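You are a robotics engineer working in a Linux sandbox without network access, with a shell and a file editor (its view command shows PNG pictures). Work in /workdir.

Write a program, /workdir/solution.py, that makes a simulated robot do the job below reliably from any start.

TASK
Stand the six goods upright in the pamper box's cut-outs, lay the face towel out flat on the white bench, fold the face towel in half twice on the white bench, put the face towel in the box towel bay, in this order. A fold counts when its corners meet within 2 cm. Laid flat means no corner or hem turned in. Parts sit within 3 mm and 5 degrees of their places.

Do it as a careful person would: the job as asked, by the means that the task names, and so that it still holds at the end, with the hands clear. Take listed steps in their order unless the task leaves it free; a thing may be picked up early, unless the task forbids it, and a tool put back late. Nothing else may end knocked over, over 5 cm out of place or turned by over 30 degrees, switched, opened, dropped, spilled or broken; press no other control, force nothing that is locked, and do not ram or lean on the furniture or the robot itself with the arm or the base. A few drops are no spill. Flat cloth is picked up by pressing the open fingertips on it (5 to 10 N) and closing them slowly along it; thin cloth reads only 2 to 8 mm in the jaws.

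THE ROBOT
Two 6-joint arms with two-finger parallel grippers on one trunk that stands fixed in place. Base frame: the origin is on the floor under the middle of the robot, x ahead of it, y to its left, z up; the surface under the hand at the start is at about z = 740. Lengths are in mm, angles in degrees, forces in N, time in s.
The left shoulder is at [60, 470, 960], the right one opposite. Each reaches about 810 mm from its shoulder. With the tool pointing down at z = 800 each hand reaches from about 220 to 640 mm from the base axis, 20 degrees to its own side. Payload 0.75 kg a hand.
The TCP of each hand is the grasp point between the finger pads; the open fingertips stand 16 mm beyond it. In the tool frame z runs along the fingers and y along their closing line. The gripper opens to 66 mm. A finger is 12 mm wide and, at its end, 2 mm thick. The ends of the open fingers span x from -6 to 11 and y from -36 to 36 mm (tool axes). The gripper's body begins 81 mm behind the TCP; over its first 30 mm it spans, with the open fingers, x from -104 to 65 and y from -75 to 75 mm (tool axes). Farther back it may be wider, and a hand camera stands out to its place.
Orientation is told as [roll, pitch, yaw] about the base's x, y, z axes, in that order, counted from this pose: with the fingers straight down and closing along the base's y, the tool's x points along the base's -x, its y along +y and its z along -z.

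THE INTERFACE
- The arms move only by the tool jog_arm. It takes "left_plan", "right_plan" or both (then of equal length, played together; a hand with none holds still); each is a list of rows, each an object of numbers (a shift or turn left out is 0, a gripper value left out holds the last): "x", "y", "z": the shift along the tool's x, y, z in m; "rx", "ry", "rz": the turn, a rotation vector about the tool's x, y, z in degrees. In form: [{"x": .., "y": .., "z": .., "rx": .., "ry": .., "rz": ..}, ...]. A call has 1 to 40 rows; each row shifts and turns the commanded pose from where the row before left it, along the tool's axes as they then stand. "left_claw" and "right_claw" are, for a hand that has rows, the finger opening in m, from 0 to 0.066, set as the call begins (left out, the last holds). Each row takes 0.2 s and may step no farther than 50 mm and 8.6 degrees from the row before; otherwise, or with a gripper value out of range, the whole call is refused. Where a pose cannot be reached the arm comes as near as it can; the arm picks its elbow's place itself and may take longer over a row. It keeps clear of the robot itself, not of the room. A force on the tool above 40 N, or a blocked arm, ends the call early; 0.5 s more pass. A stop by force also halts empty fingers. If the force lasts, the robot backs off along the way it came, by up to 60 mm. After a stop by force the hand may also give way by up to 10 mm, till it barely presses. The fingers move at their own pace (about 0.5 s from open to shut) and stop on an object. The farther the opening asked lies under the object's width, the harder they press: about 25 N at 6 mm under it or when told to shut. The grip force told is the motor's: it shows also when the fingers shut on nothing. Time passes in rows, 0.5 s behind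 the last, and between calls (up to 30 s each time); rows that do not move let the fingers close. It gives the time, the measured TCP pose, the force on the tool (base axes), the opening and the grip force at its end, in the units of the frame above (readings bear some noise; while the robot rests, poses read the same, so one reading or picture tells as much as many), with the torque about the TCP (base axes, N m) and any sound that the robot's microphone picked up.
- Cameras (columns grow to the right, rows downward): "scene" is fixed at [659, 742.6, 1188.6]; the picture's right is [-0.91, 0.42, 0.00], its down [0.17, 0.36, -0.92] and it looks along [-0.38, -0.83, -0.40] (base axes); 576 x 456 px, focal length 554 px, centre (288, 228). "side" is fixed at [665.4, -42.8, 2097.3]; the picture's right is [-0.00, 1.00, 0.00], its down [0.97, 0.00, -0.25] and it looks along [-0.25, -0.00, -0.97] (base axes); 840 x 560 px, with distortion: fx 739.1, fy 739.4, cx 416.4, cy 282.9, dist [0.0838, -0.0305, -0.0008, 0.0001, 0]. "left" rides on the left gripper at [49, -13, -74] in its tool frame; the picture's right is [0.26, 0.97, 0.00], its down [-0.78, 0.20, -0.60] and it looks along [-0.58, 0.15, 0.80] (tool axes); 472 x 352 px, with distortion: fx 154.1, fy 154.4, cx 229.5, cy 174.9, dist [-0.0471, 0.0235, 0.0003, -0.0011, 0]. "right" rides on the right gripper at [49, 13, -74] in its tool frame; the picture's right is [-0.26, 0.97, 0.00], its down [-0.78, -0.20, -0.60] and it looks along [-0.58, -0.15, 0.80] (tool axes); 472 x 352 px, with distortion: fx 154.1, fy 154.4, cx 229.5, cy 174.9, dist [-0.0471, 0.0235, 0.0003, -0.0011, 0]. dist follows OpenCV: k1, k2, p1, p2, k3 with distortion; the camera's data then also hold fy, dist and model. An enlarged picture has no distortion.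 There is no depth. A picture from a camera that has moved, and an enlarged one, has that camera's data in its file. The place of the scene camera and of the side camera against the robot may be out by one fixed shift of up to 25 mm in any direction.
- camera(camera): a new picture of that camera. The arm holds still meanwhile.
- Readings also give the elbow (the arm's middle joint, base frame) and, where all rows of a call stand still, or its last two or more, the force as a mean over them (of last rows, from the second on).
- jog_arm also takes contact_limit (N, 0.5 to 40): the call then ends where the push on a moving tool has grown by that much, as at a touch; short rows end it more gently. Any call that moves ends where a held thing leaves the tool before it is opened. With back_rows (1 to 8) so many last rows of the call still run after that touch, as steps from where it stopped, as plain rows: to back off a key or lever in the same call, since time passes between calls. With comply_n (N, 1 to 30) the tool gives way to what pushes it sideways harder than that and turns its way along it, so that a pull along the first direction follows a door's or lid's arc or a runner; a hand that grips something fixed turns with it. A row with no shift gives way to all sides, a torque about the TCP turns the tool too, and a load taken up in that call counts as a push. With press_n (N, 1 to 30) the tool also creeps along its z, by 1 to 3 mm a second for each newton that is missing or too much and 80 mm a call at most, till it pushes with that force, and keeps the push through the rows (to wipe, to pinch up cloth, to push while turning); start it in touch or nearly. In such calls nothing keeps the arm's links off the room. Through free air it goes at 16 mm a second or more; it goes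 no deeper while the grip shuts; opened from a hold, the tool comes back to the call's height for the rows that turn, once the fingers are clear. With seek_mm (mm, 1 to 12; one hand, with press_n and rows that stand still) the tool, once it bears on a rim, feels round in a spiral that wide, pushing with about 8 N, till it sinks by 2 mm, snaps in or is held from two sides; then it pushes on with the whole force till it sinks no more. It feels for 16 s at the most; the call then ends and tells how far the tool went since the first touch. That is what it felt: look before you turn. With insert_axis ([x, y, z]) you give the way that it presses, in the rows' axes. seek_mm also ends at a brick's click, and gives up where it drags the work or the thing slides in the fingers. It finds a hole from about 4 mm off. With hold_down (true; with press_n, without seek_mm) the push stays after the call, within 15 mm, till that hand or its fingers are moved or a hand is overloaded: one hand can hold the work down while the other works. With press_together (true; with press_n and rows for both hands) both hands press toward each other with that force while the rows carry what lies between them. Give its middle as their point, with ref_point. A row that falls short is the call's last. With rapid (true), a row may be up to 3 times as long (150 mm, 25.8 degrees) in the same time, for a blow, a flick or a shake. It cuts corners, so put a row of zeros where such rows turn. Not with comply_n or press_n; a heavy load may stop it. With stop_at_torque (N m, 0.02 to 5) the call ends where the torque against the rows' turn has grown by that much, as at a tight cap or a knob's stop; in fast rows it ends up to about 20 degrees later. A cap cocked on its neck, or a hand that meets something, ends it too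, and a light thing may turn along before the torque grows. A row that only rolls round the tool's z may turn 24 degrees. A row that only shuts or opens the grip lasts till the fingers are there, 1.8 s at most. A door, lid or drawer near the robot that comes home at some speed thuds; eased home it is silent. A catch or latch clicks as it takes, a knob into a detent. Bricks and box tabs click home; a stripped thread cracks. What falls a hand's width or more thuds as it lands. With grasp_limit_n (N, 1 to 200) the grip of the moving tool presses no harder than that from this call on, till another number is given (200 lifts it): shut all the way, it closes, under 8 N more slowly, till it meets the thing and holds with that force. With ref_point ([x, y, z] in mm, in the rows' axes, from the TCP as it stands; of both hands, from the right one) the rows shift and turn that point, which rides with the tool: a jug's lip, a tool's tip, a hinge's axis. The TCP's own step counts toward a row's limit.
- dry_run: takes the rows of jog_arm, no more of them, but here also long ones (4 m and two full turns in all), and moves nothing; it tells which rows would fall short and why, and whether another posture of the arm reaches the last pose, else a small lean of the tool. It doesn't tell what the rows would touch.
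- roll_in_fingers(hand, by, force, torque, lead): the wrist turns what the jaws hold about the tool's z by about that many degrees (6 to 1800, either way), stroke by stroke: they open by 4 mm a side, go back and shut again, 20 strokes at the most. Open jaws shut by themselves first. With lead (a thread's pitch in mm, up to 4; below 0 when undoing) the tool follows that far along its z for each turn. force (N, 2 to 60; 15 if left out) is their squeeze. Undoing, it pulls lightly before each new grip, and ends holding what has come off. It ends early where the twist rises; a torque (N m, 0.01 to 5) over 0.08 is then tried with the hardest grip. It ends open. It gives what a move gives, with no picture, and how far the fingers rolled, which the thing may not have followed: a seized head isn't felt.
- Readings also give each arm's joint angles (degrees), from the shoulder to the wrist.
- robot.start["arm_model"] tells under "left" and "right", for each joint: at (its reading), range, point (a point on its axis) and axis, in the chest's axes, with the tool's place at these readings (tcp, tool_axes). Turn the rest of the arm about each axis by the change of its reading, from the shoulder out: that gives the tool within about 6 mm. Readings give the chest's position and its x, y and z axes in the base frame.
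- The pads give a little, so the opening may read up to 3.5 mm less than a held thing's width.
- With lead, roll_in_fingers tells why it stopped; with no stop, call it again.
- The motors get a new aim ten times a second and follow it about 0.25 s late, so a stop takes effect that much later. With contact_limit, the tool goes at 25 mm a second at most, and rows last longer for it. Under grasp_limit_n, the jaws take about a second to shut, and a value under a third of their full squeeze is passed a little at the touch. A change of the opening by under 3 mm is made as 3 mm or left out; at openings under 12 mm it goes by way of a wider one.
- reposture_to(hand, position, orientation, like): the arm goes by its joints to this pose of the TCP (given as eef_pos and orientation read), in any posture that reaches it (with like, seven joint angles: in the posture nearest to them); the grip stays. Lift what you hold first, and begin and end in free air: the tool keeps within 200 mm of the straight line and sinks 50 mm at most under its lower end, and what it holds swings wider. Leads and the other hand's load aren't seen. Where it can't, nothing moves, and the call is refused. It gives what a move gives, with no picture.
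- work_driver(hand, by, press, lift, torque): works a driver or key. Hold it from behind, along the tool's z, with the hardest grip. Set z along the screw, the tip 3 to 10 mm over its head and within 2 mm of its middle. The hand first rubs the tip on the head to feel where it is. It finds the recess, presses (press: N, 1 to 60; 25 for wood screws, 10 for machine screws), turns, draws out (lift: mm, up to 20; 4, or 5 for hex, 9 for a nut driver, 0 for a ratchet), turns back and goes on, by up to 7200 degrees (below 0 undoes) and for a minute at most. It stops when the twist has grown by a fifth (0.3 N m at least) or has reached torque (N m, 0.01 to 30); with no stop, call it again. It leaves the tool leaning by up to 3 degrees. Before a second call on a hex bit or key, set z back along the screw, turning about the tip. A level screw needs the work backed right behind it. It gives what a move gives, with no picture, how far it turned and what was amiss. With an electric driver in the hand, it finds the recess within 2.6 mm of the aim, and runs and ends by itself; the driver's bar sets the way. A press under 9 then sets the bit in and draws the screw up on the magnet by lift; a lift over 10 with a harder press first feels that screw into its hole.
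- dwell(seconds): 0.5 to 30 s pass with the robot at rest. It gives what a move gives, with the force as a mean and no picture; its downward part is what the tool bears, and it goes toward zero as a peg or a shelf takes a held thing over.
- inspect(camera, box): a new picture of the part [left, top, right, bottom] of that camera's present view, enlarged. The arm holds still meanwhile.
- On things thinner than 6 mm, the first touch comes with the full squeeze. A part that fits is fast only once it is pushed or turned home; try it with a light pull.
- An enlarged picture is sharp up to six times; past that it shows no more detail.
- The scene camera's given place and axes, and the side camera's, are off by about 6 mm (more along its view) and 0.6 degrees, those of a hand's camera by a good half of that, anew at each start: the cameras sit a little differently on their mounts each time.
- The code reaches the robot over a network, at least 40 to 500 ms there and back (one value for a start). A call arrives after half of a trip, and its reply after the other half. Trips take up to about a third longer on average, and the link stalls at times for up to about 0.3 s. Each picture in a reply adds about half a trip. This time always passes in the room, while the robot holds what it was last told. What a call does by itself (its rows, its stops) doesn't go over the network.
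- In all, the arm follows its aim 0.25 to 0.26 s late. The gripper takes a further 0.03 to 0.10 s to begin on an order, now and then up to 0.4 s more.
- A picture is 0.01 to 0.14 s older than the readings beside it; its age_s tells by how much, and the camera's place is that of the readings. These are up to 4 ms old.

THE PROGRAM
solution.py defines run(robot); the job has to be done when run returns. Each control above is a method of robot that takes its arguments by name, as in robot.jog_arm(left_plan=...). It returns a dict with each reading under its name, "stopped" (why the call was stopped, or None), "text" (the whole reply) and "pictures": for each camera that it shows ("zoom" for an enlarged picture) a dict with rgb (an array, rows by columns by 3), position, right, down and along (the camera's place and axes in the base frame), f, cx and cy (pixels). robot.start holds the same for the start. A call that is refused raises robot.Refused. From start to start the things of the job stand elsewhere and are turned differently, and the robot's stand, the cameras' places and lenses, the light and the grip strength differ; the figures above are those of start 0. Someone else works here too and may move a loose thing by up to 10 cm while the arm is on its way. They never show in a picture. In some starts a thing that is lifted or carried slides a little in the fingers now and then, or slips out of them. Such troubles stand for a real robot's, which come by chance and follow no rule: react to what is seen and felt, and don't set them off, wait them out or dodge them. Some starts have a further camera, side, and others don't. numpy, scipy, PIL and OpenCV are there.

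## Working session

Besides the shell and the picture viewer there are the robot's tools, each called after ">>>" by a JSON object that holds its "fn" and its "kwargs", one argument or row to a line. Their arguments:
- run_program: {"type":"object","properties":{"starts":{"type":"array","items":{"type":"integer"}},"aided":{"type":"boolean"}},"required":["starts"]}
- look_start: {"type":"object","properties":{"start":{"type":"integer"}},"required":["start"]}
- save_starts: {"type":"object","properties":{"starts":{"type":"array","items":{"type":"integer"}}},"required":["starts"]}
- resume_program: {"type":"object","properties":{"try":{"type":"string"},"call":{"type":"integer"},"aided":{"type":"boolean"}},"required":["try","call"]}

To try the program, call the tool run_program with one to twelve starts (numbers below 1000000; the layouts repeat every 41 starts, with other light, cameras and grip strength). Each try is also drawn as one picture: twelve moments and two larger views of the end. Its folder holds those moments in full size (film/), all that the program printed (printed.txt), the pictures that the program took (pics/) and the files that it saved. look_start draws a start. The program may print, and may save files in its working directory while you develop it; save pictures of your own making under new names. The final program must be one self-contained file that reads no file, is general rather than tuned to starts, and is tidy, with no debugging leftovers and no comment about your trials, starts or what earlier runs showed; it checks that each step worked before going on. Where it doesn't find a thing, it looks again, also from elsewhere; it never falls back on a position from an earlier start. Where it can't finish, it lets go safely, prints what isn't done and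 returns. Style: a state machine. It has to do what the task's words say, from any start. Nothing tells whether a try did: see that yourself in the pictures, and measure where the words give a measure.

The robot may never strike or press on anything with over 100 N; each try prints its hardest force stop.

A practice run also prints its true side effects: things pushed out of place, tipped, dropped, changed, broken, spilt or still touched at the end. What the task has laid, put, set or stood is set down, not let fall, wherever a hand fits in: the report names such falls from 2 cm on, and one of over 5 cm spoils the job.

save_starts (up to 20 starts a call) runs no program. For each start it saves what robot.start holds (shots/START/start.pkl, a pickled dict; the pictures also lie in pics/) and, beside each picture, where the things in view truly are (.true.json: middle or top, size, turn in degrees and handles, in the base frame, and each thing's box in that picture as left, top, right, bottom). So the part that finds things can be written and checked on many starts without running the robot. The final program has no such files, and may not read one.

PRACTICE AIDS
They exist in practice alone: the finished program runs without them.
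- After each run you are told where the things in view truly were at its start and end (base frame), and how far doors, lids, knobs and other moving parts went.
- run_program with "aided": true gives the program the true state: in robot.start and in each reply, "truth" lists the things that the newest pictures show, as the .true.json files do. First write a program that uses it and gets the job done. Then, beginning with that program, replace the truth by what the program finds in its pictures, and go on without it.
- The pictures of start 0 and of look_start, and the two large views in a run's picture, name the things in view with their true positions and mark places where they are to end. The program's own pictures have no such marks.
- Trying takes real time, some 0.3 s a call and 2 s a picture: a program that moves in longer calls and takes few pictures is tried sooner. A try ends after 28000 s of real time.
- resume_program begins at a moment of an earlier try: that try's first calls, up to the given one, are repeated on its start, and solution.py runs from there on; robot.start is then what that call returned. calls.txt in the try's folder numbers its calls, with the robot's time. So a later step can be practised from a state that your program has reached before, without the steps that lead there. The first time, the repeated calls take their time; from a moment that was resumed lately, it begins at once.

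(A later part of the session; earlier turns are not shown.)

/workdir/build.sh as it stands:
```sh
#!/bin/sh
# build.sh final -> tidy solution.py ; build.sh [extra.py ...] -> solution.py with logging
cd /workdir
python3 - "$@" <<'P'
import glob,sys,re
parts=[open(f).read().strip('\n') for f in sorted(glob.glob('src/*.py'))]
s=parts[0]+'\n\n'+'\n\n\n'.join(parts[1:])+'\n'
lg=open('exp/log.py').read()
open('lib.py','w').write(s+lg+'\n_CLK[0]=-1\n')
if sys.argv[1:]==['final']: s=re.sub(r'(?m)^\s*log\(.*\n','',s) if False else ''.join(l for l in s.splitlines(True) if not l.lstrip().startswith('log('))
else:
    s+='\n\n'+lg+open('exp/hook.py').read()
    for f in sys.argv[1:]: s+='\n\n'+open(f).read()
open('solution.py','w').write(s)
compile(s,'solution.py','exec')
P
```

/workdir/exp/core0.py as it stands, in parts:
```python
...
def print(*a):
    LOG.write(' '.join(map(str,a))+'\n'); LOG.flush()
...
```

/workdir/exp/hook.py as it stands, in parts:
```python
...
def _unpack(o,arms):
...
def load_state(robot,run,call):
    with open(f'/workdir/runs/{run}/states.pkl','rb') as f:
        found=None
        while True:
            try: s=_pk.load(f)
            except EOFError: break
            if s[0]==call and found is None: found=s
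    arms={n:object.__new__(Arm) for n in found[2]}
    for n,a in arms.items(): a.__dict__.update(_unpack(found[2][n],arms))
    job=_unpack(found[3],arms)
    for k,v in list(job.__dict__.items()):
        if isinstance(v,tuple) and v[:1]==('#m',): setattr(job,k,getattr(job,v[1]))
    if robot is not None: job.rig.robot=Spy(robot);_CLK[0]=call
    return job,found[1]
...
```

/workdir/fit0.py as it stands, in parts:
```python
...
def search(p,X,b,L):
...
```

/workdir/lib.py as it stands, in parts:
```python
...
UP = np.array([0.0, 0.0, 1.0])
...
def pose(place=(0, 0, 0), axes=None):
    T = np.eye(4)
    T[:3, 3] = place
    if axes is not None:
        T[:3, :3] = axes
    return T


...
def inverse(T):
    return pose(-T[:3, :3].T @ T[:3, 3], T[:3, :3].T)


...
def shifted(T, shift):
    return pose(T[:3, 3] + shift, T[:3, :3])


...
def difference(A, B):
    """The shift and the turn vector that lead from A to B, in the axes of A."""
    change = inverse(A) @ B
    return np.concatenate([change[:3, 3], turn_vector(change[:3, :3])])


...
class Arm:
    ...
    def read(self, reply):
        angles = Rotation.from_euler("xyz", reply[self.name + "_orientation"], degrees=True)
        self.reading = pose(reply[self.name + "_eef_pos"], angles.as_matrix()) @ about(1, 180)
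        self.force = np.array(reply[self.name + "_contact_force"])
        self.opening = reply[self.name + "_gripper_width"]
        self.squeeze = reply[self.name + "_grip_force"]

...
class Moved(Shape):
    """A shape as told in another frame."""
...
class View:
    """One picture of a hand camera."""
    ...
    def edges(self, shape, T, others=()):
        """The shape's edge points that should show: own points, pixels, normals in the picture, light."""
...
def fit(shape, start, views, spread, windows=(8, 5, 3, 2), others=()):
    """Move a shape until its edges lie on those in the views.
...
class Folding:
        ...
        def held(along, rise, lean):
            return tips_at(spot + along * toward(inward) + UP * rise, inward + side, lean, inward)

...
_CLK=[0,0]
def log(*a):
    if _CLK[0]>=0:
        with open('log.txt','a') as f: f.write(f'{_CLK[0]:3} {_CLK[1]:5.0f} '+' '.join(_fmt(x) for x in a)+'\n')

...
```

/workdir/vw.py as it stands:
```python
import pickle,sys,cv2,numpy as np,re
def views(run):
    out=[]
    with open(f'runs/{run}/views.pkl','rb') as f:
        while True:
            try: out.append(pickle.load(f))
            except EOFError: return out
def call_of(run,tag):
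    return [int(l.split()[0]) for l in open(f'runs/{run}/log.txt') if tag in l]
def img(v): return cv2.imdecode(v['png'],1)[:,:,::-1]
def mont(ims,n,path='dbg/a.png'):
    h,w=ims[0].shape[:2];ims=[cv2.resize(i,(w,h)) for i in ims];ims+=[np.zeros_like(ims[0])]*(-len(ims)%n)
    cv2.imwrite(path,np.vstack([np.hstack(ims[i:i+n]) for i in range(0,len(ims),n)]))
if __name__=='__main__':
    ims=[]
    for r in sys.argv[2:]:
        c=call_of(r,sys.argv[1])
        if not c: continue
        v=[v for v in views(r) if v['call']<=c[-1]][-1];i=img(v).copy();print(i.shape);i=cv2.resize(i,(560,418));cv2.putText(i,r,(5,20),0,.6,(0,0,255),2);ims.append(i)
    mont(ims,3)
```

View /workdir/dbg/a.png

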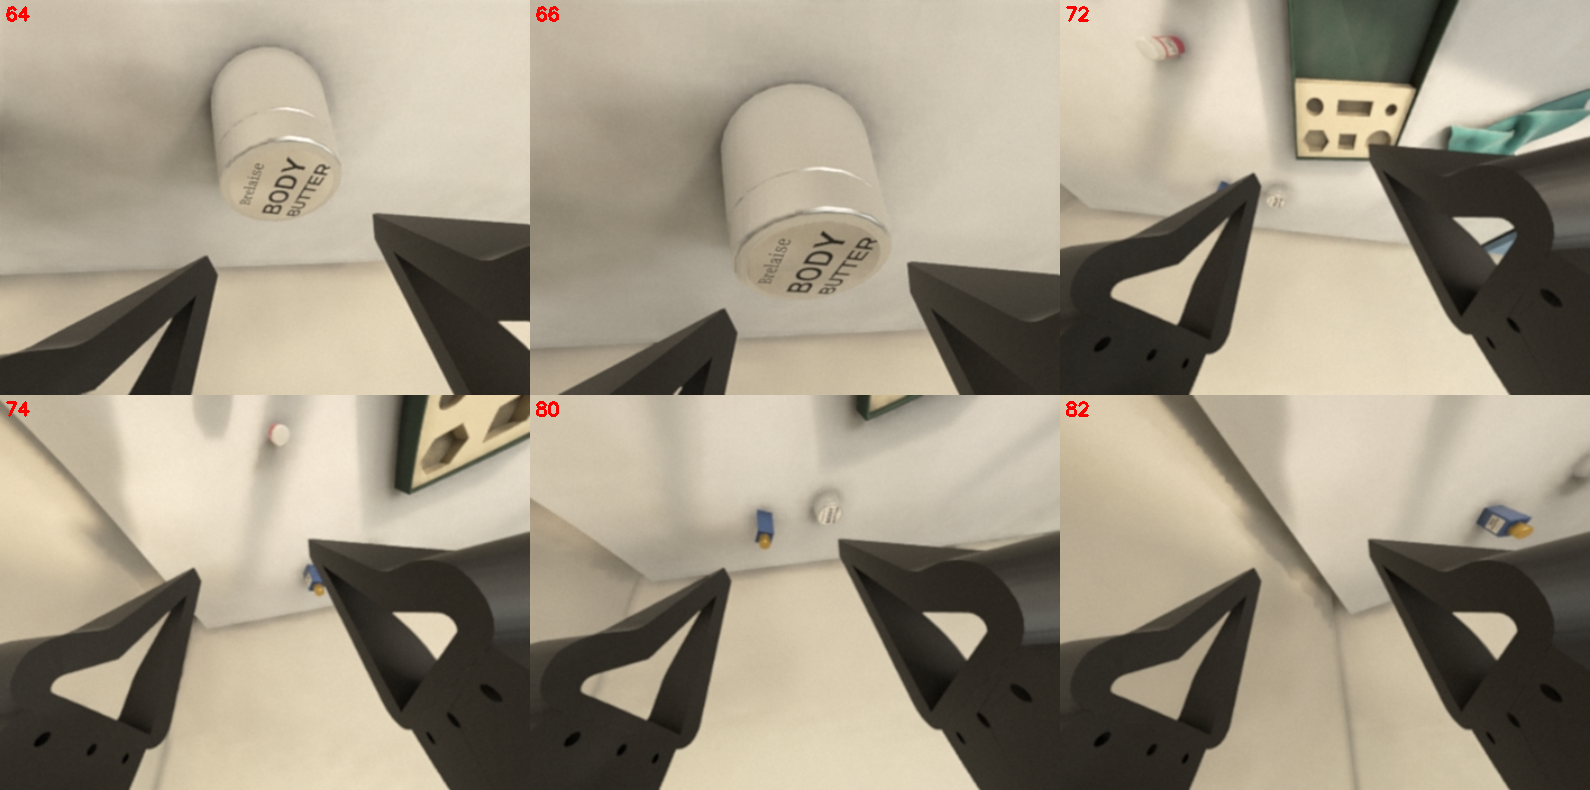

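```bash
cd /workdir; python3 - <<'E'
import glob,collections,re
C=collections.defaultdict(list);n=0
for d in sorted(glob.glob('runs/0[2-5]*')):
    try: L=open(d+'/log.txt').read().splitlines()
    except Exception: continue
    if not any('calib' in l for l in L): continue
    n+=1;st=''
    for l in L:
        w=l.split()
        if len(w)<4: continue
        if w[2]=='==': st=w[3]
        if w[2]=='TROUBLE': C[st+': '+re.sub(r'\d+','',' '.join(w[3:]))[:70]].append(d[5:].replace('_start','s')+'@'+w[0])
print(n)
for k,v in sorted(C.items()): print(k,len(v),v[-5:])
E
ls runs | grep -E "^0(2[0-9]|3[0-9]|4[0-9]|5[01])" | cut -c1-3 | uniq -c | awk '{printf "%s:%s ",$2,$1}'
```

```text
42
bring_quarter: stopped in row  (left hand): the force on the tool passed its limit at 3 ['049s0@406', '049s7@456', '049s9@405']
choose_tips: the towel shows no corners 6 ['049s1@359', '049s1@375', '049s1@391', '049s1@407', '049s1@423']
fold_again: an edge of the towel is not straight 1 ['050s11@373']
fold_once: an edge of the towel is not straight 1 ['050s6@529']
insert: stopped in row  (right hand): the held thing left the tool; the comman 5 ['021s19@72', '021s32@106', '049s6@135', '050s0@147', '050s0@166']
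insert: the guest soap does not go into its cut-out 1 ['051s14@159']
park_box: stopped in row  (right hand): the arm was blocked; the commanded pose  1 ['051s21@164']
park_box: the box is not where it was 6 ['051s21@176', '051s21@182', '051s21@188', '051s21@194', '051s21@200']
pick: the beeswax candle is no longer where it was 7 ['021s40@109', '021s40@128', '021s40@147', '021s40@166', '050s3@47']
pick: the butter tin is no longer where it was 3 ['051s28@66', '051s28@92', '051s28@173']
pick: the lip balm is no longer where it was 4 ['021s4@113', '021s4@129', '021s4@145', '021s4@161']
pick: there is no way to take the bath oil bottle 5 ['050s0@178', '050s0@190', '050s0@202', '050s0@214', '050s0@226']
pick: there is no way to take the lip balm 3 ['021s19@122', '051s24@126', '051s24@138']
return_box: there is no way to hold the box 1 ['051s13@393']
shift_box: the fingers missed the box's wall 1 ['049s5@70']
spread: a pose is out of reach 1 ['051s16@290']
spread: stopped in row  (left hand): the force on the tool passed its limit at 1 ['049s1@204']
spread: stopped in row  (right hand): the held thing left the tool; the comman 3 ['049s1@278', '051s24@313', '051s24@414']
spread: the fingers have no hold of the towel 2 ['050s9@336', '051s18@303']
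stow: stopped in row  (right hand): the force on the tool passed its limit a 1 ['050s7@392']
survey: not all goods are to be seen 4 ['051s28@125', '051s28@250', '051s28@305', '051s28@360']
020:4 021:6 022:1 023:1 024:1 025:1 026:1 027:1 028:1 029:1 030:1 031:1 032:1 033:1 034:1 035:1 036:1 037:1 038:1 039:1 040:1 041:1 042:1 043:1 044:1 045:1 046:1 047:1 048:1 049:12 050:12 051:12 
```

```bash
cd /workdir; for rc in 021_start19:72 021_start32:106 049_start6:135 050_start0:147 050_start0:166; do r=${rc%:*}; c=${rc#*:}; echo "## $rc"; grep -E "^ ?$c .*STOPPED" runs/$r/log.txt | cut -c1-90; grep -B4 -A12 -E "^ ?$c .*STOPPED" runs/$r/log.txt | grep -E "plan|gripped|found|held" | cut -c1-110 | head -4;  for k in $((c-1)) $c; do grep -A20 -- "^--$k " runs/$r/replies.txt | grep -E "^--$k|right_eef" | head -2| tr '\n' ' '; echo; done; done; grep -B3 -A3 "no way" runs/051_start24/log.txt | cut -c1-120 | head -12;  grep "found\|slid to" runs/051_start24/log.txt | cut -c1-120 | head -20
```

```text
## 021_start19:72
 72   122 STOPPED stopped in row 7 (right hand): the held thing left the tool; the command
 71   119 gripped 43.20 43.99
 72   122 STOPPED stopped in row 7 (right hand): the held thing left the tool; the commanded pose is now the m
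 72   122 TROUBLE stopped in row 7 (right hand): the held thing left the tool; the commanded pose is now the m
 84   138 found salts tube [254.4 -407.2 740.0 yaw 0.0 lean 0.0]
--71 clock: 119.2 right_eef_pos: [521.6, -374.7, 784.5] 
--72 clock: 121.8 right_eef_pos: [522.0, -336.8, 845.9] 
## 021_start32:106
106   175 STOPPED stopped in row 6 (right hand): the held thing left the tool; the command
105   173 gripped 43.10 43.99
106   175 STOPPED stopped in row 6 (right hand): the held thing left the tool; the commanded pose is now the m
106   175 TROUBLE stopped in row 6 (right hand): the held thing left the tool; the commanded pose is now the m
118   191 found salts tube [610.7 -391.7 740.0 yaw 0.0 lean 0.0]
--105 clock: 173.2 right_eef_pos: [401.8, -350.2, 784.6] 
--106 clock: 175.4 right_eef_pos: [403.2, -347.5, 870.3] 
## 049_start6:135
135   247 STOPPED stopped in row 6 (right hand): the held thing left the tool; the command
134   245 gripped 31.40 32.00
135   247 STOPPED stopped in row 6 (right hand): the held thing left the tool; the commanded pose is now the m
135   247 TROUBLE stopped in row 6 (right hand): the held thing left the tool; the commanded pose is now the m
147   265 found salts tube [406.5 -268.1 740.0 yaw 0.0 lean 0.0]
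--134 clock: 244.7 right_eef_pos: [487.1, -248.8, 800.9] 
--135 clock: 247.1 right_eef_pos: [485.8, -248.9, 899.9] 
## 050_start0:147
147   212 STOPPED stopped in row 5 (right hand): the held thing left the tool; the command
146   210 gripped 31.60 32.00
147   212 STOPPED stopped in row 5 (right hand): the held thing left the tool; the commanded pose is now the m
147   212 TROUBLE stopped in row 5 (right hand): the held thing left the tool; the commanded pose is now the m
159   226 found salts tube [389.8 -357.0 740.0 yaw 0.0 lean 0.0]
--146 clock: 209.7 right_eef_pos: [564.6, -234.6, 801.0] 
--147 clock: 211.8 right_eef_pos: [565.1, -233.8, 891.0] 
## 050_start0:166
166   238 STOPPED stopped in row 7 (right hand): the held thing left the tool; the command
165   235 gripped 31.30 32.00
166   238 STOPPED stopped in row 7 (right hand): the held thing left the tool; the commanded pose is now the m
166   238 TROUBLE stopped in row 7 (right hand): the held thing left the tool; the commanded pose is now the m
178   252 found salts tube [389.9 -357.0 740.0 yaw 0.0 lean 0.0]
--165 clock: 235.2 right_eef_pos: [561.0, -233.3, 799.7] 
--166 clock: 237.5 right_eef_pos: [547.6, -209.8, 902.5] 
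126   182 seated guest soap [0.26 -0.38 -1.02 0.37 -0.0 -0.65] 0.80 99
126   182 == choose 
126   182 == pick 
126   182 TROUBLE there is no way to take the lip balm
126   182 == recover 
130   187 == survey 
138   199 box [-1.03 0.57 -0.44 -0.08 0.09 -0.03] 0.97 351
--
138   199 found lip balm [666.9 -346.3 749.5 yaw -83.8 lean 90.0]
138   199 == choose 
138   199 == pick 
138   199 TROUBLE there is no way to take the lip balm
 43    68 found salts tube [526.3 -283.6 740.0 yaw 0.0 lean 0.0]
 43    68 found bath oil bottle [242.6 -327.7 740.0 yaw 33.7 lean 0.0]
 43    68 found lip balm [667.6 -348.3 749.5 yaw -81.4 lean 90.0]
 43    68 found guest soap [326.2 -387.5 740.0 yaw 138.8 lean 0.0]
 43    68 found beeswax candle [580.8 -224.2 740.0 yaw 0.7 lean 0.0]
 43    68 found butter tin [419.9 -274.8 740.0 yaw 0.0 lean 0.0]
 52    87 slid to [378.5 -103.8 740.0 yaw -93.6 lean 0.0]
138   199 found salts tube [526.1 -283.4 740.0 yaw 0.0 lean 0.0]
138   199 found bath oil bottle [242.2 -327.7 740.0 yaw 31.7 lean 0.0]
138   199 found lip balm [666.9 -346.3 749.5 yaw -83.8 lean 90.0]
150   216 found salts tube [526.3 -283.7 740.0 yaw 0.0 lean 0.0]
150   216 found bath oil bottle [242.4 -327.3 740.0 yaw 32.2 lean 0.0]
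150   216 found lip balm [683.9 -344.4 740.0 yaw 0.0 lean 0.0]
217   315 slid to [571.0 -406.3 740.0 yaw -90.0 lean 0.0]
```

```bash
cd /workdir; python3 - <<'E'
import glob,collections,re,numpy as np
C=collections.defaultdict(list);K=collections.defaultdict(list);A=collections.defaultdict(list)
for d in sorted(glob.glob('runs/049*')+glob.glob('runs/05[01]*')):
    g=None
    for l in open(d+'/log.txt'):
        m=re.search(r'(seated|close|held) ([a-z ]+) \[(.*)\] (\S+)',l)
        if m:
            g=m[2];v=[*map(float,m[3].split()),float(m[4])]
            (C if m[1]=='seated' else K)[(m[1],g)].append(v)
        m=re.search(r' last \[(.*)\] (\S+)',l)
        if m: K[('last',g)].append([*map(float,m[1].split()),float(m[2])])
        m=re.search(r'upright (\d) ([a-z ]+) ',l)
        if m and m[1]!='0': A[m[2]].append(d[5:]+':'+m[1])
for k,v in sorted({**C,**K}.items()):
    v=np.array(v);print(k,len(v),'share',np.sort(v[:,6])[:4],np.median(v[:,6]),'z',v[:,2].min(),v[:,2].max(),'xy',np.sort(np.hypot(v[:,0],v[:,1]))[-3:].round(1))
print(dict(A))
E
grep -B40 "does not go" runs/051_start14/log.txt | grep -E "plan|upright|dipped|wall|held" | tail -14 | cut -c1-110
```

```text
('close', 'bath oil bottle') 37 share [0.47 0.48 0.48 0.52] 0.65 z 0.0 0.0 xy [5.4 5.7 6. ]
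('close', 'beeswax candle') 38 share [0.   0.22 0.56 0.56] 0.7 z 0.0 0.0 xy [ 6.4 10.2 10.2]
('close', 'butter tin') 57 share [0. 0. 0. 0.] 0.55 z 0.0 0.0 xy [13.9 13.9 14.4]
('close', 'guest soap') 36 share [0.42 0.54 0.56 0.61] 0.715 z 0.0 0.0 xy [4.4 4.7 4.7]
('close', 'lip balm') 35 share [0.44 0.53 0.55 0.55] 0.65 z 0.0 0.0 xy [3.8 4.3 4.4]
('close', 'salts tube') 34 share [0.5  0.52 0.52 0.54] 0.64 z 0.0 0.0 xy [4.2 5.8 6.6]
('held', 'bath oil bottle') 68 share [0.43 0.48 0.5  0.53] 0.6799999999999999 z -6.27 0.43 xy [1.8 1.8 2.7]
('held', 'beeswax candle') 70 share [0.47 0.49 0.5  0.51] 0.695 z -2.79 3.93 xy [1.3 1.8 1.9]
('held', 'butter tin') 73 share [0.15 0.26 0.36 0.37] 0.56 z -3.12 1.54 xy [1.6 2.  2.2]
('held', 'guest soap') 84 share [0.5  0.5  0.51 0.55] 0.7 z -3.27 2.5 xy [1.3 1.3 1.4]
('held', 'lip balm') 70 share [0.52 0.52 0.52 0.52] 0.69 z -3.33 0.44 xy [1.7 2.2 2.5]
('held', 'salts tube') 68 share [0.39 0.5  0.53 0.55] 0.67 z -2.49 0.97 xy [1.  2.1 2.2]
('last', 'bath oil bottle') 37 share [0.46 0.47 0.48 0.49] 0.62 z 0.0 0.0 xy [0.5 0.6 0.6]
('last', 'beeswax candle') 36 share [0.   0.41 0.49 0.51] 0.62 z 0.0 0.0 xy [0.7 0.8 3.4]
('last', 'butter tin') 41 share [0.23 0.23 0.25 0.3 ] 0.52 z 0.0 0.0 xy [0.6 1.5 1.7]
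('last', 'guest soap') 36 share [0.39 0.44 0.46 0.52] 0.655 z 0.0 0.0 xy [0.6 0.6 0.8]
('last', 'lip balm') 35 share [0.38 0.4  0.47 0.49] 0.58 z 0.0 0.0 xy [0.5 0.5 0.6]
('last', 'salts tube') 34 share [0.39 0.42 0.43 0.46] 0.58 z 0.0 0.0 xy [0.5 0.7 0.7]
('seated', 'bath oil bottle') 34 share [0.67 0.69 0.7  0.7 ] 0.78 z -3.27 1.85 xy [1.1 1.2 1.2]
('seated', 'beeswax candle') 35 share [0.77 0.77 0.77 0.78] 0.88 z -1.43 -0.0 xy [0.8 0.8 1. ]
('seated', 'butter tin') 35 share [0.56 0.66 0.67 0.73] 0.8 z -0.47 0.47 xy [0.7 0.8 0.8]
('seated', 'guest soap') 35 share [0.8  0.81 0.82 0.82] 0.88 z -2.15 0.32 xy [0.8 0.8 1. ]
('seated', 'lip balm') 35 share [0.71 0.8  0.81 0.83] 0.88 z -3.17 0.17 xy [1.  1.  1.3]
('seated', 'salts tube') 34 share [0.73 0.74 0.75 0.76] 0.81 z -3.27 0.39 xy [0.9 0.9 0.9]
{'guest soap': ['049_start7:1', '050_start1:1', '050_start11:1', '051_start13:1', '051_start13:2', '051_start13:3', '051_start14:1', '051_start14:2', '051_start14:3', '051_start14:4', '051_start24:1', '051_start24:2']}
133   224 wall [1.04 -6.46 7.08 -0.84 -0.44 -0.26]
134   226 upright 1 guest soap [2.48 -7.22 11.23 -1.12 -1.03 -0.23]
136   227 held guest soap [0.04 -0.19 -0.67 0.1 0.61 -0.33] 0.60 61
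140   232 dipped [0.67 -2.31 7.08 -0.39 -0.19 0.11]
141   233 wall [0.35 -6.02 6.96 -0.76 0.01 -0.34]
142   235 upright 2 guest soap [2.01 -7.35 10.27 -1.31 -0.94 -0.13]
144   237 held guest soap [0.09 -0.24 -2.0 -0.06 0.61 -0.57] 0.61 62
148   241 dipped [1.36 -2.75 5.52 -0.69 -0.12 0.13]
149   242 wall [0.15 -5.16 4.91 -0.71 -0.1 -0.88]
150   244 upright 3 guest soap [1.92 -6.61 8.7 -1.35 -0.66 -0.23]
152   246 held guest soap [-0.28 0.8 -1.71 -0.06 2.73 1.62] 0.60 63
156   250 dipped [1.39 -1.55 2.39 -0.45 -0.35 0.24]
157   252 wall [-1.21 -4.18 1.92 -0.59 0.22 -0.46]
158   253 upright 4 guest soap [1.84 -5.47 6.47 -1.0 -0.55 -0.5]
```

```bash
cd /workdir; for r in 051_start14 051_start13 051_start24; do echo "## $r"; awk '/plan guest soap/{f=1} /seated guest|does not go/{if(f){exit}} f' runs/$r/log.txt | grep -E "plan|hover|dipped|wall|upright" | head -11 | cut -c1-100; done; python3 - <<'E'
import glob,re
for d in sorted(glob.glob('/workdir/runs/049*')+glob.glob('/workdir/runs/05[01]*')):
    s=open(d+'/log.txt').read();i=s.find('gripped',s.find('plan guest soap True'))
    if 'plan guest soap True' not in s: continue
    p=re.findall(r'plan guest soap True (.*)',s[:i])[-1];m=re.search(r'dipped \[(\S+) (\S+) (\S+)',s[i:]);u=re.search(r'upright 0 guest soap \[(\S+) (\S+) (\S+)',s[i:])
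    print(d[-11:],p.split()[1:],m[3],u[3],end=' | ')
E
```

```text
## 051_start14
112   196 plan guest soap True 11.79 0 24.00
122   211 hover [1.92 1.92 0.01 0.12 -0.12 -0.04]
123   212 hover [1.54 0.24 3.05 -0.29 -0.14 0.04]
124   213 dipped [2.31 -1.78 8.42 -0.61 -0.4 0.28]
125   215 wall [0.82 -6.01 7.44 -0.96 -0.04 -0.44]
126   217 upright 0 guest soap [2.31 -6.87 11.54 -1.22 -0.82 -0.19]
130   220 hover [0.31 0.97 -2.62 0.12 0.04 0.36]
131   221 hover [0.11 -0.27 2.44 -0.15 0.05 -0.16]
132   222 dipped [1.44 -2.35 8.25 -0.46 -0.19 -0.0]
133   224 wall [1.04 -6.46 7.08 -0.84 -0.44 -0.26]
134   226 upright 1 guest soap [2.48 -7.22 11.23 -1.12 -1.03 -0.23]
## 051_start13
 90   132 plan guest soap True 15.63 8 24.00
100   148 hover [0.54 2.35 -3.85 0.05 0.12 0.41]
101   149 hover [1.23 0.73 0.95 -0.14 -0.11 -0.16]
102   150 dipped [2.69 -0.41 6.59 -0.21 -0.43 -0.13]
103   152 wall [-1.41 0.54 3.84 -0.28 -0.78 -0.5]
104   154 upright 0 guest soap [-2.47 0.58 -6.84 -0.12 -0.13 -0.16]
109   159 hover [-1.69 -0.12 -1.3 0.28 0.08 0.06]
110   160 hover [-1.49 -1.28 -1.34 -0.21 0.05 0.0]
111   161 dipped [0.93 -2.51 4.23 -0.38 -0.32 -0.29]
112   162 wall [-2.22 1.19 0.21 -0.37 -0.34 -0.19]
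113   164 upright 1 guest soap [-2.72 1.79 -8.89 0.08 0.14 -0.06]
## 051_start24
 90   136 plan guest soap True 11.91 0 24.00
101   154 hover [-0.15 -1.29 -0.74 -0.03 -0.04 0.22]
102   155 hover [0.43 -1.07 0.11 -0.04 -0.08 0.05]
103   157 dipped [0.71 -0.22 4.41 -0.04 -0.2 -0.02]
104   158 wall [3.34 2.04 3.83 -0.0 -0.34 0.31]
105   160 upright 0 guest soap [2.59 -1.99 5.91 -0.45 -0.94 -0.08]
109   163 hover [-0.25 1.16 -0.42 -0.08 0.15 -0.07]
110   164 hover [0.55 1.24 -1.8 0.06 -0.01 0.19]
111   166 dipped [2.25 1.32 2.89 0.13 -0.58 -0.11]
112   167 wall [4.65 3.44 2.07 0.12 -0.43 0.68]
113   169 upright 1 guest soap [2.79 -1.93 5.59 -0.48 -0.96 -0.12]
/049_start0 ['8', '24.00'] 1.63 -8.77 | /049_start1 ['0', '24.00'] -4.46 -8.07 | 049_start10 ['0', '24.00'] -2.65 -9.82 | 049_start11 ['8', '24.00'] -2.15 -8.19 | /049_start2 ['8', '24.00'] -4.29 -10.5 | /049_start3 ['8', '24.00'] -4.13 -8.56 | /049_start4 ['0', '24.00'] -4.92 -10.41 | /049_start5 ['0', '24.00'] -4.07 -8.3 | /049_start6 ['0', '24.00'] -3.83 -9.69 | /049_start7 ['8', '24.00'] 0.1 -8.73 | /049_start8 ['32', '24.00'] -3.51 -9.11 | /049_start9 ['0', '24.00'] -4.12 -8.53 | /050_start0 ['8', '58.00'] -4.19 -9.73 | /050_start1 ['0', '24.00'] -0.95 2.28 | 050_start10 ['0', '24.00'] -4.53 -11.15 | 050_start11 ['8', '24.00'] 1.27 -7.15 | /050_start2 ['8', '24.00'] -4.0 -9.26 | /050_start3 ['16', '24.00'] -4.04 -10.09 | /050_start4 ['0', '24.00'] -5.46 -9.97 | /050_start5 ['0', '24.00'] -5.21 -9.32 | /050_start6 ['0', '24.00'] -3.48 -9.63 | /050_start7 ['8', '24.00'] -2.73 -10.03 | /050_start8 ['32', '24.00'] -3.3 -9.71 | /050_start9 ['0', '24.00'] -4.55 -10.51 | 051_start13 ['8', '24.00'] 6.59 -6.84 | 051_start14 ['0', '24.00'] 8.42 11.54 | 051_start16 ['8', '24.00'] -3.19 -7.76 | 051_start17 ['0', '24.00'] -3.33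 -9.84 | 051_start18 ['8', '24.00'] -4.14 -9.73 | 051_start20 ['8', '24.00'] -4.76 -11.6 | 051_start21 ['8', '24.00'] -3.59 -10.86 | 051_start23 ['8', '24.00'] -2.96 -10.28 | 051_start24 ['0', '24.00'] 4.41 5.91 | 051_start25 ['8', '24.00'] -3.25 -10.19 | 051_start27 ['8', '24.00'] -4.33 -10.96 | 
```

```bash
cd /workdir; cat dev.py | head -50; cat exp/log.py; cat ed.py
```

```text
import numpy as np, cv2, json, pickle, glob
def load_pic(path):
    p=json.load(open(path.replace('.png','.json')))
    for k in ('position','right','down','along','dist'):
        if k in p: p[k]=np.array(p[k],float)
    p['rgb']=cv2.imread(path)[:,:,::-1].copy()
    return p
def start(i): return pickle.load(open(f'shots/{i}/start.pkl','rb'))
def truth(i):
    T={}
    for f in glob.glob(f'shots/{i}/pics/*.true.json'):
        for t in json.load(open(f))['things']: T[t['name']]=t
    return T
def proj(p,X):
    X=np.asarray(X,float); d=X-p['position']
    x,y,z=d@p['right'],d@p['down'],d@p['along']
    x=x/z;y=y/z
    if 'dist' in p:
        k1,k2,p1,p2,k3=p['dist']; r2=x*x+y*y; s=1+k1*r2+k2*r2*r2+k3*r2**3
        x,y=x*s+2*p1*x*y+p2*(r2+2*x*x), y*s+p1*(r2+2*y*y)+2*p2*x*y
    return np.stack([p['f']*x+p['cx'],p.get('fy',p['f'])*y+p['cy']],-1)
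def ortho(p,c,yaw,w,h,res,z):
    u,v=np.meshgrid((np.arange(int(w/res))+.5)*res-w/2,(np.arange(int(h/res))+.5)*res-h/2)
    a=np.radians(yaw); X=np.stack([c[0]+u*np.cos(a)+v*np.sin(a),c[1]+u*np.sin(a)-v*np.cos(a),np.full_like(u,z)],-1)
    q=proj(p,X).astype(np.float32)
    return cv2.remap(p['rgb'],q[...,0],q[...,1],cv2.INTER_CUBIC)
def save(n,im): cv2.imwrite('dbg/'+n+'.png',im[:,:,::-1] if im.ndim==3 else im)
def grid(ims,n,size=None):
    ims=list(ims); h,w=ims[0].shape[:2]
    if size: w,h=size
    ims=[cv2.resize(i if i.ndim==3 else np.dstack([i]*3),(w,h),interpolation=cv2.INTER_AREA if i.shape[1]>w else cv2.INTER_CUBIC) for i in ims]
    while len(ims)%n: ims.append(np.zeros_like(ims[0]))
    return np.vstack([np.hstack(ims[j:j+n]) for j in range(0,len(ims),n)])
STARTS=(4,5,8,10,19,40,12,15,22,32)
def dataset(s):
    import lib
    log,T,sw=pickle.load(open(f'runs/010_start{s}/data.pkl','rb'));st=start(s)
    A={h:lib.Arm(h,st) for h in('left','right')};V={}
    for l in log:
        a=A[l['hand']];a.reading=l['reading'];a.opening=l['opening']
        V.setdefault((l['hand'],l['tag']),[]).append(lib.View(l['pic'],a))
    return A,V,T
def overlay(v,items,others=(),scale=1):
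    im=cv2.resize(v.rgb,None,fx=scale,fy=scale,interpolation=cv2.INTER_CUBIC)
    for sh,T in items:
        for p in v.edges(sh,T,others)[1]: cv2.circle(im,(int(p[0]*scale),int(p[1]*scale)),0 if scale<2 else 1,(255,0,0),-1)
    return im
def calibrated(s):
    import lib
    A,V,T=dataset(s);cal,box=pickle.load(open('dbg/cal.pkl','rb'))[s]
import time as _t
_LOG=[]
def _fmt(a):
    if isinstance(a,np.ndarray) and a.shape==(4,4): return f'[{a[0,3]:.1f} {a[1,3]:.1f} {a[2,3]:.1f} yaw {yaw_of(a):.1f} lean {lean_of(a):.1f}]'
    if isinstance(a,(np.ndarray,list,tuple)):
        try: return str(np.round(np.array(a,float),2).tolist()).replace(',','')
        except Exception: return str(a)
    return f'{a:.2f}' if isinstance(a,(float,np.floating)) else str(a)
_CLK=[0,0]
def log(*a):
    if _CLK[0]>=0:
        with open('log.txt','a') as f: f.write(f'{_CLK[0]:3} {_CLK[1]:5.0f} '+' '.join(_fmt(x) for x in a)+'\n')
import re
def sub(path,a,b,n=1):
    s=open(path).read()
    assert s.count(a)>=1,(path,a[:60])
    if n==1: assert s.count(a)==1,(path,a[:60],s.count(a))
    open(path,'w').write(s.replace(a,b))
def between(path,a,b,new):
    s=open(path).read();i=s.index(a);j=s.index(b,i+1);open(path,'w').write(s[:i]+new+s[j:])
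```

```bash
cd /workdir; cat > off.py <<'E'
import lib,pickle,cv2,copy,numpy as np
from vw import views as _views, mont
exec(open('exp/hook.py').read(),lib.__dict__)
lib._CLK[0]=-1
def states(run):
    out=[]
    with open(f'runs/{run}/states.pkl','rb') as f:
        while True:
            try: s=pickle.load(f)
            except EOFError: return out
            out.append(s)
def job_of(s):
    arms={n:object.__new__(lib.Arm) for n in s[2]}
    for n,a in arms.items(): a.__dict__.update(lib._unpack(s[2][n],arms))
    return lib._unpack(s[3],arms)
def view(v,job):
    arm=copy.copy(getattr(job.rig,v['name']));arm.reading=v['reading'];arm.opening=v['opening'];arm.offsets=v['offsets'];arm.camera=v['camera']
    L=v['lens'];p=dict(rgb=cv2.imdecode(v['png'],1),f=L['focal'][0],fy=L['focal'][1],cx=L['centre'][0],cy=L['centre'][1],dist=L['dist'])
    w=lib.View(p,arm);w.call=v['call'];w.towel=v.get('towel');return w
def overlay(v,items,others=(),scale=1):
    im=cv2.resize(v.rgb[:,:,::-1],None,fx=scale,fy=scale,interpolation=cv2.INTER_CUBIC)
    for sh,T in items:
        for p in v.edges(sh,T,others)[1]: cv2.circle(im,(int(p[0]*scale),int(p[1]*scale)),1,(0,0,255),-1)
    return im
E
cat > t8.py <<'E'
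from off import *
from lib import *
import glob,sys
def held_pose(good,view,held):
    middle=pose(UP*good.grip)
    shape,spread=Moved(good,inverse(middle)),(2,2,2,2,2,2*bool(good.period))
    fits=[fit(shape,shifted(view.hand@held@middle,-UP*drop),[view],spread,(8,5,3,2,2)) for drop in (0,5,10,15)]
    return [(round(difference(view.hand@held@middle,f[0])[2],1),round(f[1],2),f[2]) for f in fits]
for d in sorted(glob.glob('runs/051*')+glob.glob('runs/050*')):
    run=d[5:];V=_v=None
    V=__import__('vw').views(run)
    for s in states(run):
        if s[1]!='insert': continue
        job=job_of(s);v=view([v for v in V if v['call']>s[0]][0],job)
        r=held_pose(job.good,v,job.held)
        best=max(r,key=lambda x:x[1])
        if abs(best[0]-r[0][0])>1.5 or r[0][1]<0.45: print(run,job.good.name,r)
E
./build.sh; python3 t8.py 2>&1 | sed 's/np.float64//g' | cut -c1-150
```

```text
050_start0 bath oil bottle [((-0.2), 0.17, 35), ((-5.1), 0.17, 34), ((-10.2), 0.19, 38), ((-16.5), 0.21, 42)]
050_start0 bath oil bottle [((-0.5), 0.13, 27), ((-5.7), 0.15, 30), ((-9.0), 0.14, 29), ((-14.3), 0.16, 31)]
050_start1 guest soap [((1.6), 0.65, 69), ((-1.3), 0.9, 95), ((-5.7), 0.61, 64), ((-12.8), 0.43, 48)]
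050_start11 guest soap [((-2.2), 0.68, 83), ((-7.4), 0.84, 103), ((-7.1), 0.86, 89), ((-16.4), 0.54, 58)]
050_start3 salts tube [((-0.8), 0.59, 87), ((-3.3), 0.74, 112), ((-9.7), 0.42, 67), ((-14.5), 0.48, 78)]
050_start6 salts tube [((-1.3), 0.61, 90), ((-3.5), 0.74, 111), ((-9.5), 0.54, 84), ((-15.6), 0.56, 92)]
050_start7 bath oil bottle [((-2.0), 0.43, 72), ((-3.6), 0.79, 135), ((-10.6), 0.52, 94), ((-14.6), 0.48, 88)]
051_start13 guest soap [((-1.2), 0.68, 83), ((-6.9), 0.58, 75), ((-11.1), 0.66, 85), ((-11.0), 0.78, 102)]
051_start14 guest soap [((1.2), 0.68, 82), ((-4.2), 0.64, 79), ((-11.2), 0.83, 105), ((-11.3), 0.82, 104)]
051_start16 butter tin [((-2.2), 0.36, 74), ((-4.4), 0.28, 58), ((-10.2), 0.3, 64), ((-15.2), 0.16, 35)]
051_start18 butter tin [((-2.1), 0.37, 78), ((-4.9), 0.29, 62), ((-12.0), 0.32, 70), ((-15.3), 0.26, 56)]
051_start24 guest soap [((2.5), 0.62, 61), ((-2.6), 0.84, 101), ((-6.6), 0.61, 74), ((-9.9), 0.52, 63)]
```

```bash
cd /workdir; for r in 053 054 055 056 057 058; do echo "## $r"; grep -E "^PAR\.update|^PAR\[|^RUN" runs/${r}_start20/solution.py | cut -c1-260; grep -E "before|fold2|stowed|pinched" runs/${r}_start20/log.txt | sed 's/| T .* top [0-9.]*//' | cut -c1-170 | head -8; done
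```

```text
## 053
RUN,CALL,FROM,UNTIL='051_start20',360,None,'inspect_towel'
PAR['fold'][1]=dict(left=(22,31,15,30),right=(24,31,15,30))
364   692 before 1 ERR(right,left) [-0.03 11.05] [-7.7 3.69]
378   702 pinched [[3.0 28.6] [6.1 5.0]] 
391   715 fold2 16  SPREAD 20.1 3:[0.0 0.0] 0:[4.0 7.0] 1:[-2.0 -2.0] 2:[-16.0 6.0] z [ 3. 14. 15. 22.]
## 054
RUN,CALL,FROM,UNTIL='051_start20',360,None,'inspect_bay'
PAR['fold'][1]=dict(left=(22,25,15,30),right=(24,23,15,30))
PAR.update(sweep=(0,1,1),in3=42,z3=3)
364   692 before 1 ERR(right,left) [-0.03 11.05] [-7.7 3.69]
374   702 pinched [[3.4 31.9] [4.2 31.6]] 
385   714 fold2 8  SPREAD 19.2 3:[0.0 0.0] 0:[4.0 7.0] 1:[8.0 -4.0] 2:[-8.0 7.0] z [ 3. 13. 19. 24.]
417   796 before stow SPREAD 19.9 3:[0.0 0.0] 0:[2.0 -8.0] 1:[-7.0 -2.0] 2:[12.0 4.0] z [ 3. 13. 19. 24.]
427   805 pinched [[6.5 19.6]] 
436   826 stowed  ERR(right,left) [-13.44 6.36] [5.65 7.07]
## 055
RUN,CALL,FROM,UNTIL='051_start20',360,None,'inspect_bay'
PAR['fold'][1]=dict(left=(22,25,15,30),right=(24,23,15,30))
PAR.update(sweep=(0,1,1),in3=44,z3=2,lean3=28,lean0=(0,13))
364   692 before 1 ERR(right,left) [-0.03 11.05] [-7.7 3.69]
374   701 pinched [[3.0 28.7] [5.3 4.1]] 
385   714 fold2 8  SPREAD 15.2 3:[0.0 0.0] 0:[4.0 7.0] 1:[4.0 -2.0] 2:[-10.0 5.0] z [ 3. 14. 20. 23.]
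417   795 before stow SPREAD 17.5 3:[0.0 0.0] 0:[3.0 -7.0] 1:[-4.0 -1.0] 2:[12.0 6.0] z [ 3. 14. 21. 23.]
427   804 pinched [[8.0 21.0]] 
436   825 stowed  ERR(right,left) [-2.84 15.55]
## 056
RUN,CALL,FROM,UNTIL='055_start20',413,None,'inspect_bay'
PAR.update(sweep=(0,1,1),in3=58,z3=2,lean3=20,lean0=(0,13))
417   795 before stow SPREAD 17.5 3:[0.0 0.0] 0:[3.0 -7.0] 1:[-4.0 -1.0] 2:[12.0 6.0] z [ 3. 14. 21. 23.]
427   804 pinched [[9.5 31.3]] 
437   825 stowed  SPREAD 20.0 3:[0.0 0.0] 0:[-7.0 -14.0] 1:[-1.0 -10.0] 2:[8.0 -1.0] z [ 7. 16. 24. 31.]
## 057
RUN,CALL,FROM,UNTIL='055_start20',413,None,'inspect_bay'
PAR.update(sweep=(0,1,1),in3=58,z3=2,lean3=20,lean0=(0,13),square=(85,55),wide4=45)
417   795 before stow SPREAD 17.5 3:[0.0 0.0] 0:[3.0 -7.0] 1:[-4.0 -1.0] 2:[12.0 6.0] z [ 3. 14. 21. 23.]
427   804 pinched [[9.5 32.1]] 
437   825 stowed  SPREAD 23.0 3:[0.0 0.0] 0:[-7.0 -1.0] 1:[-18.0 1.0] 2:[-19.0 13.0] z [ 7. 14. 18. 27.]
## 058
RUN,CALL,ORDER='055_start20',413,[3,0,1,2]grep: runs/058_start20/log.txt: No such file or directory
```

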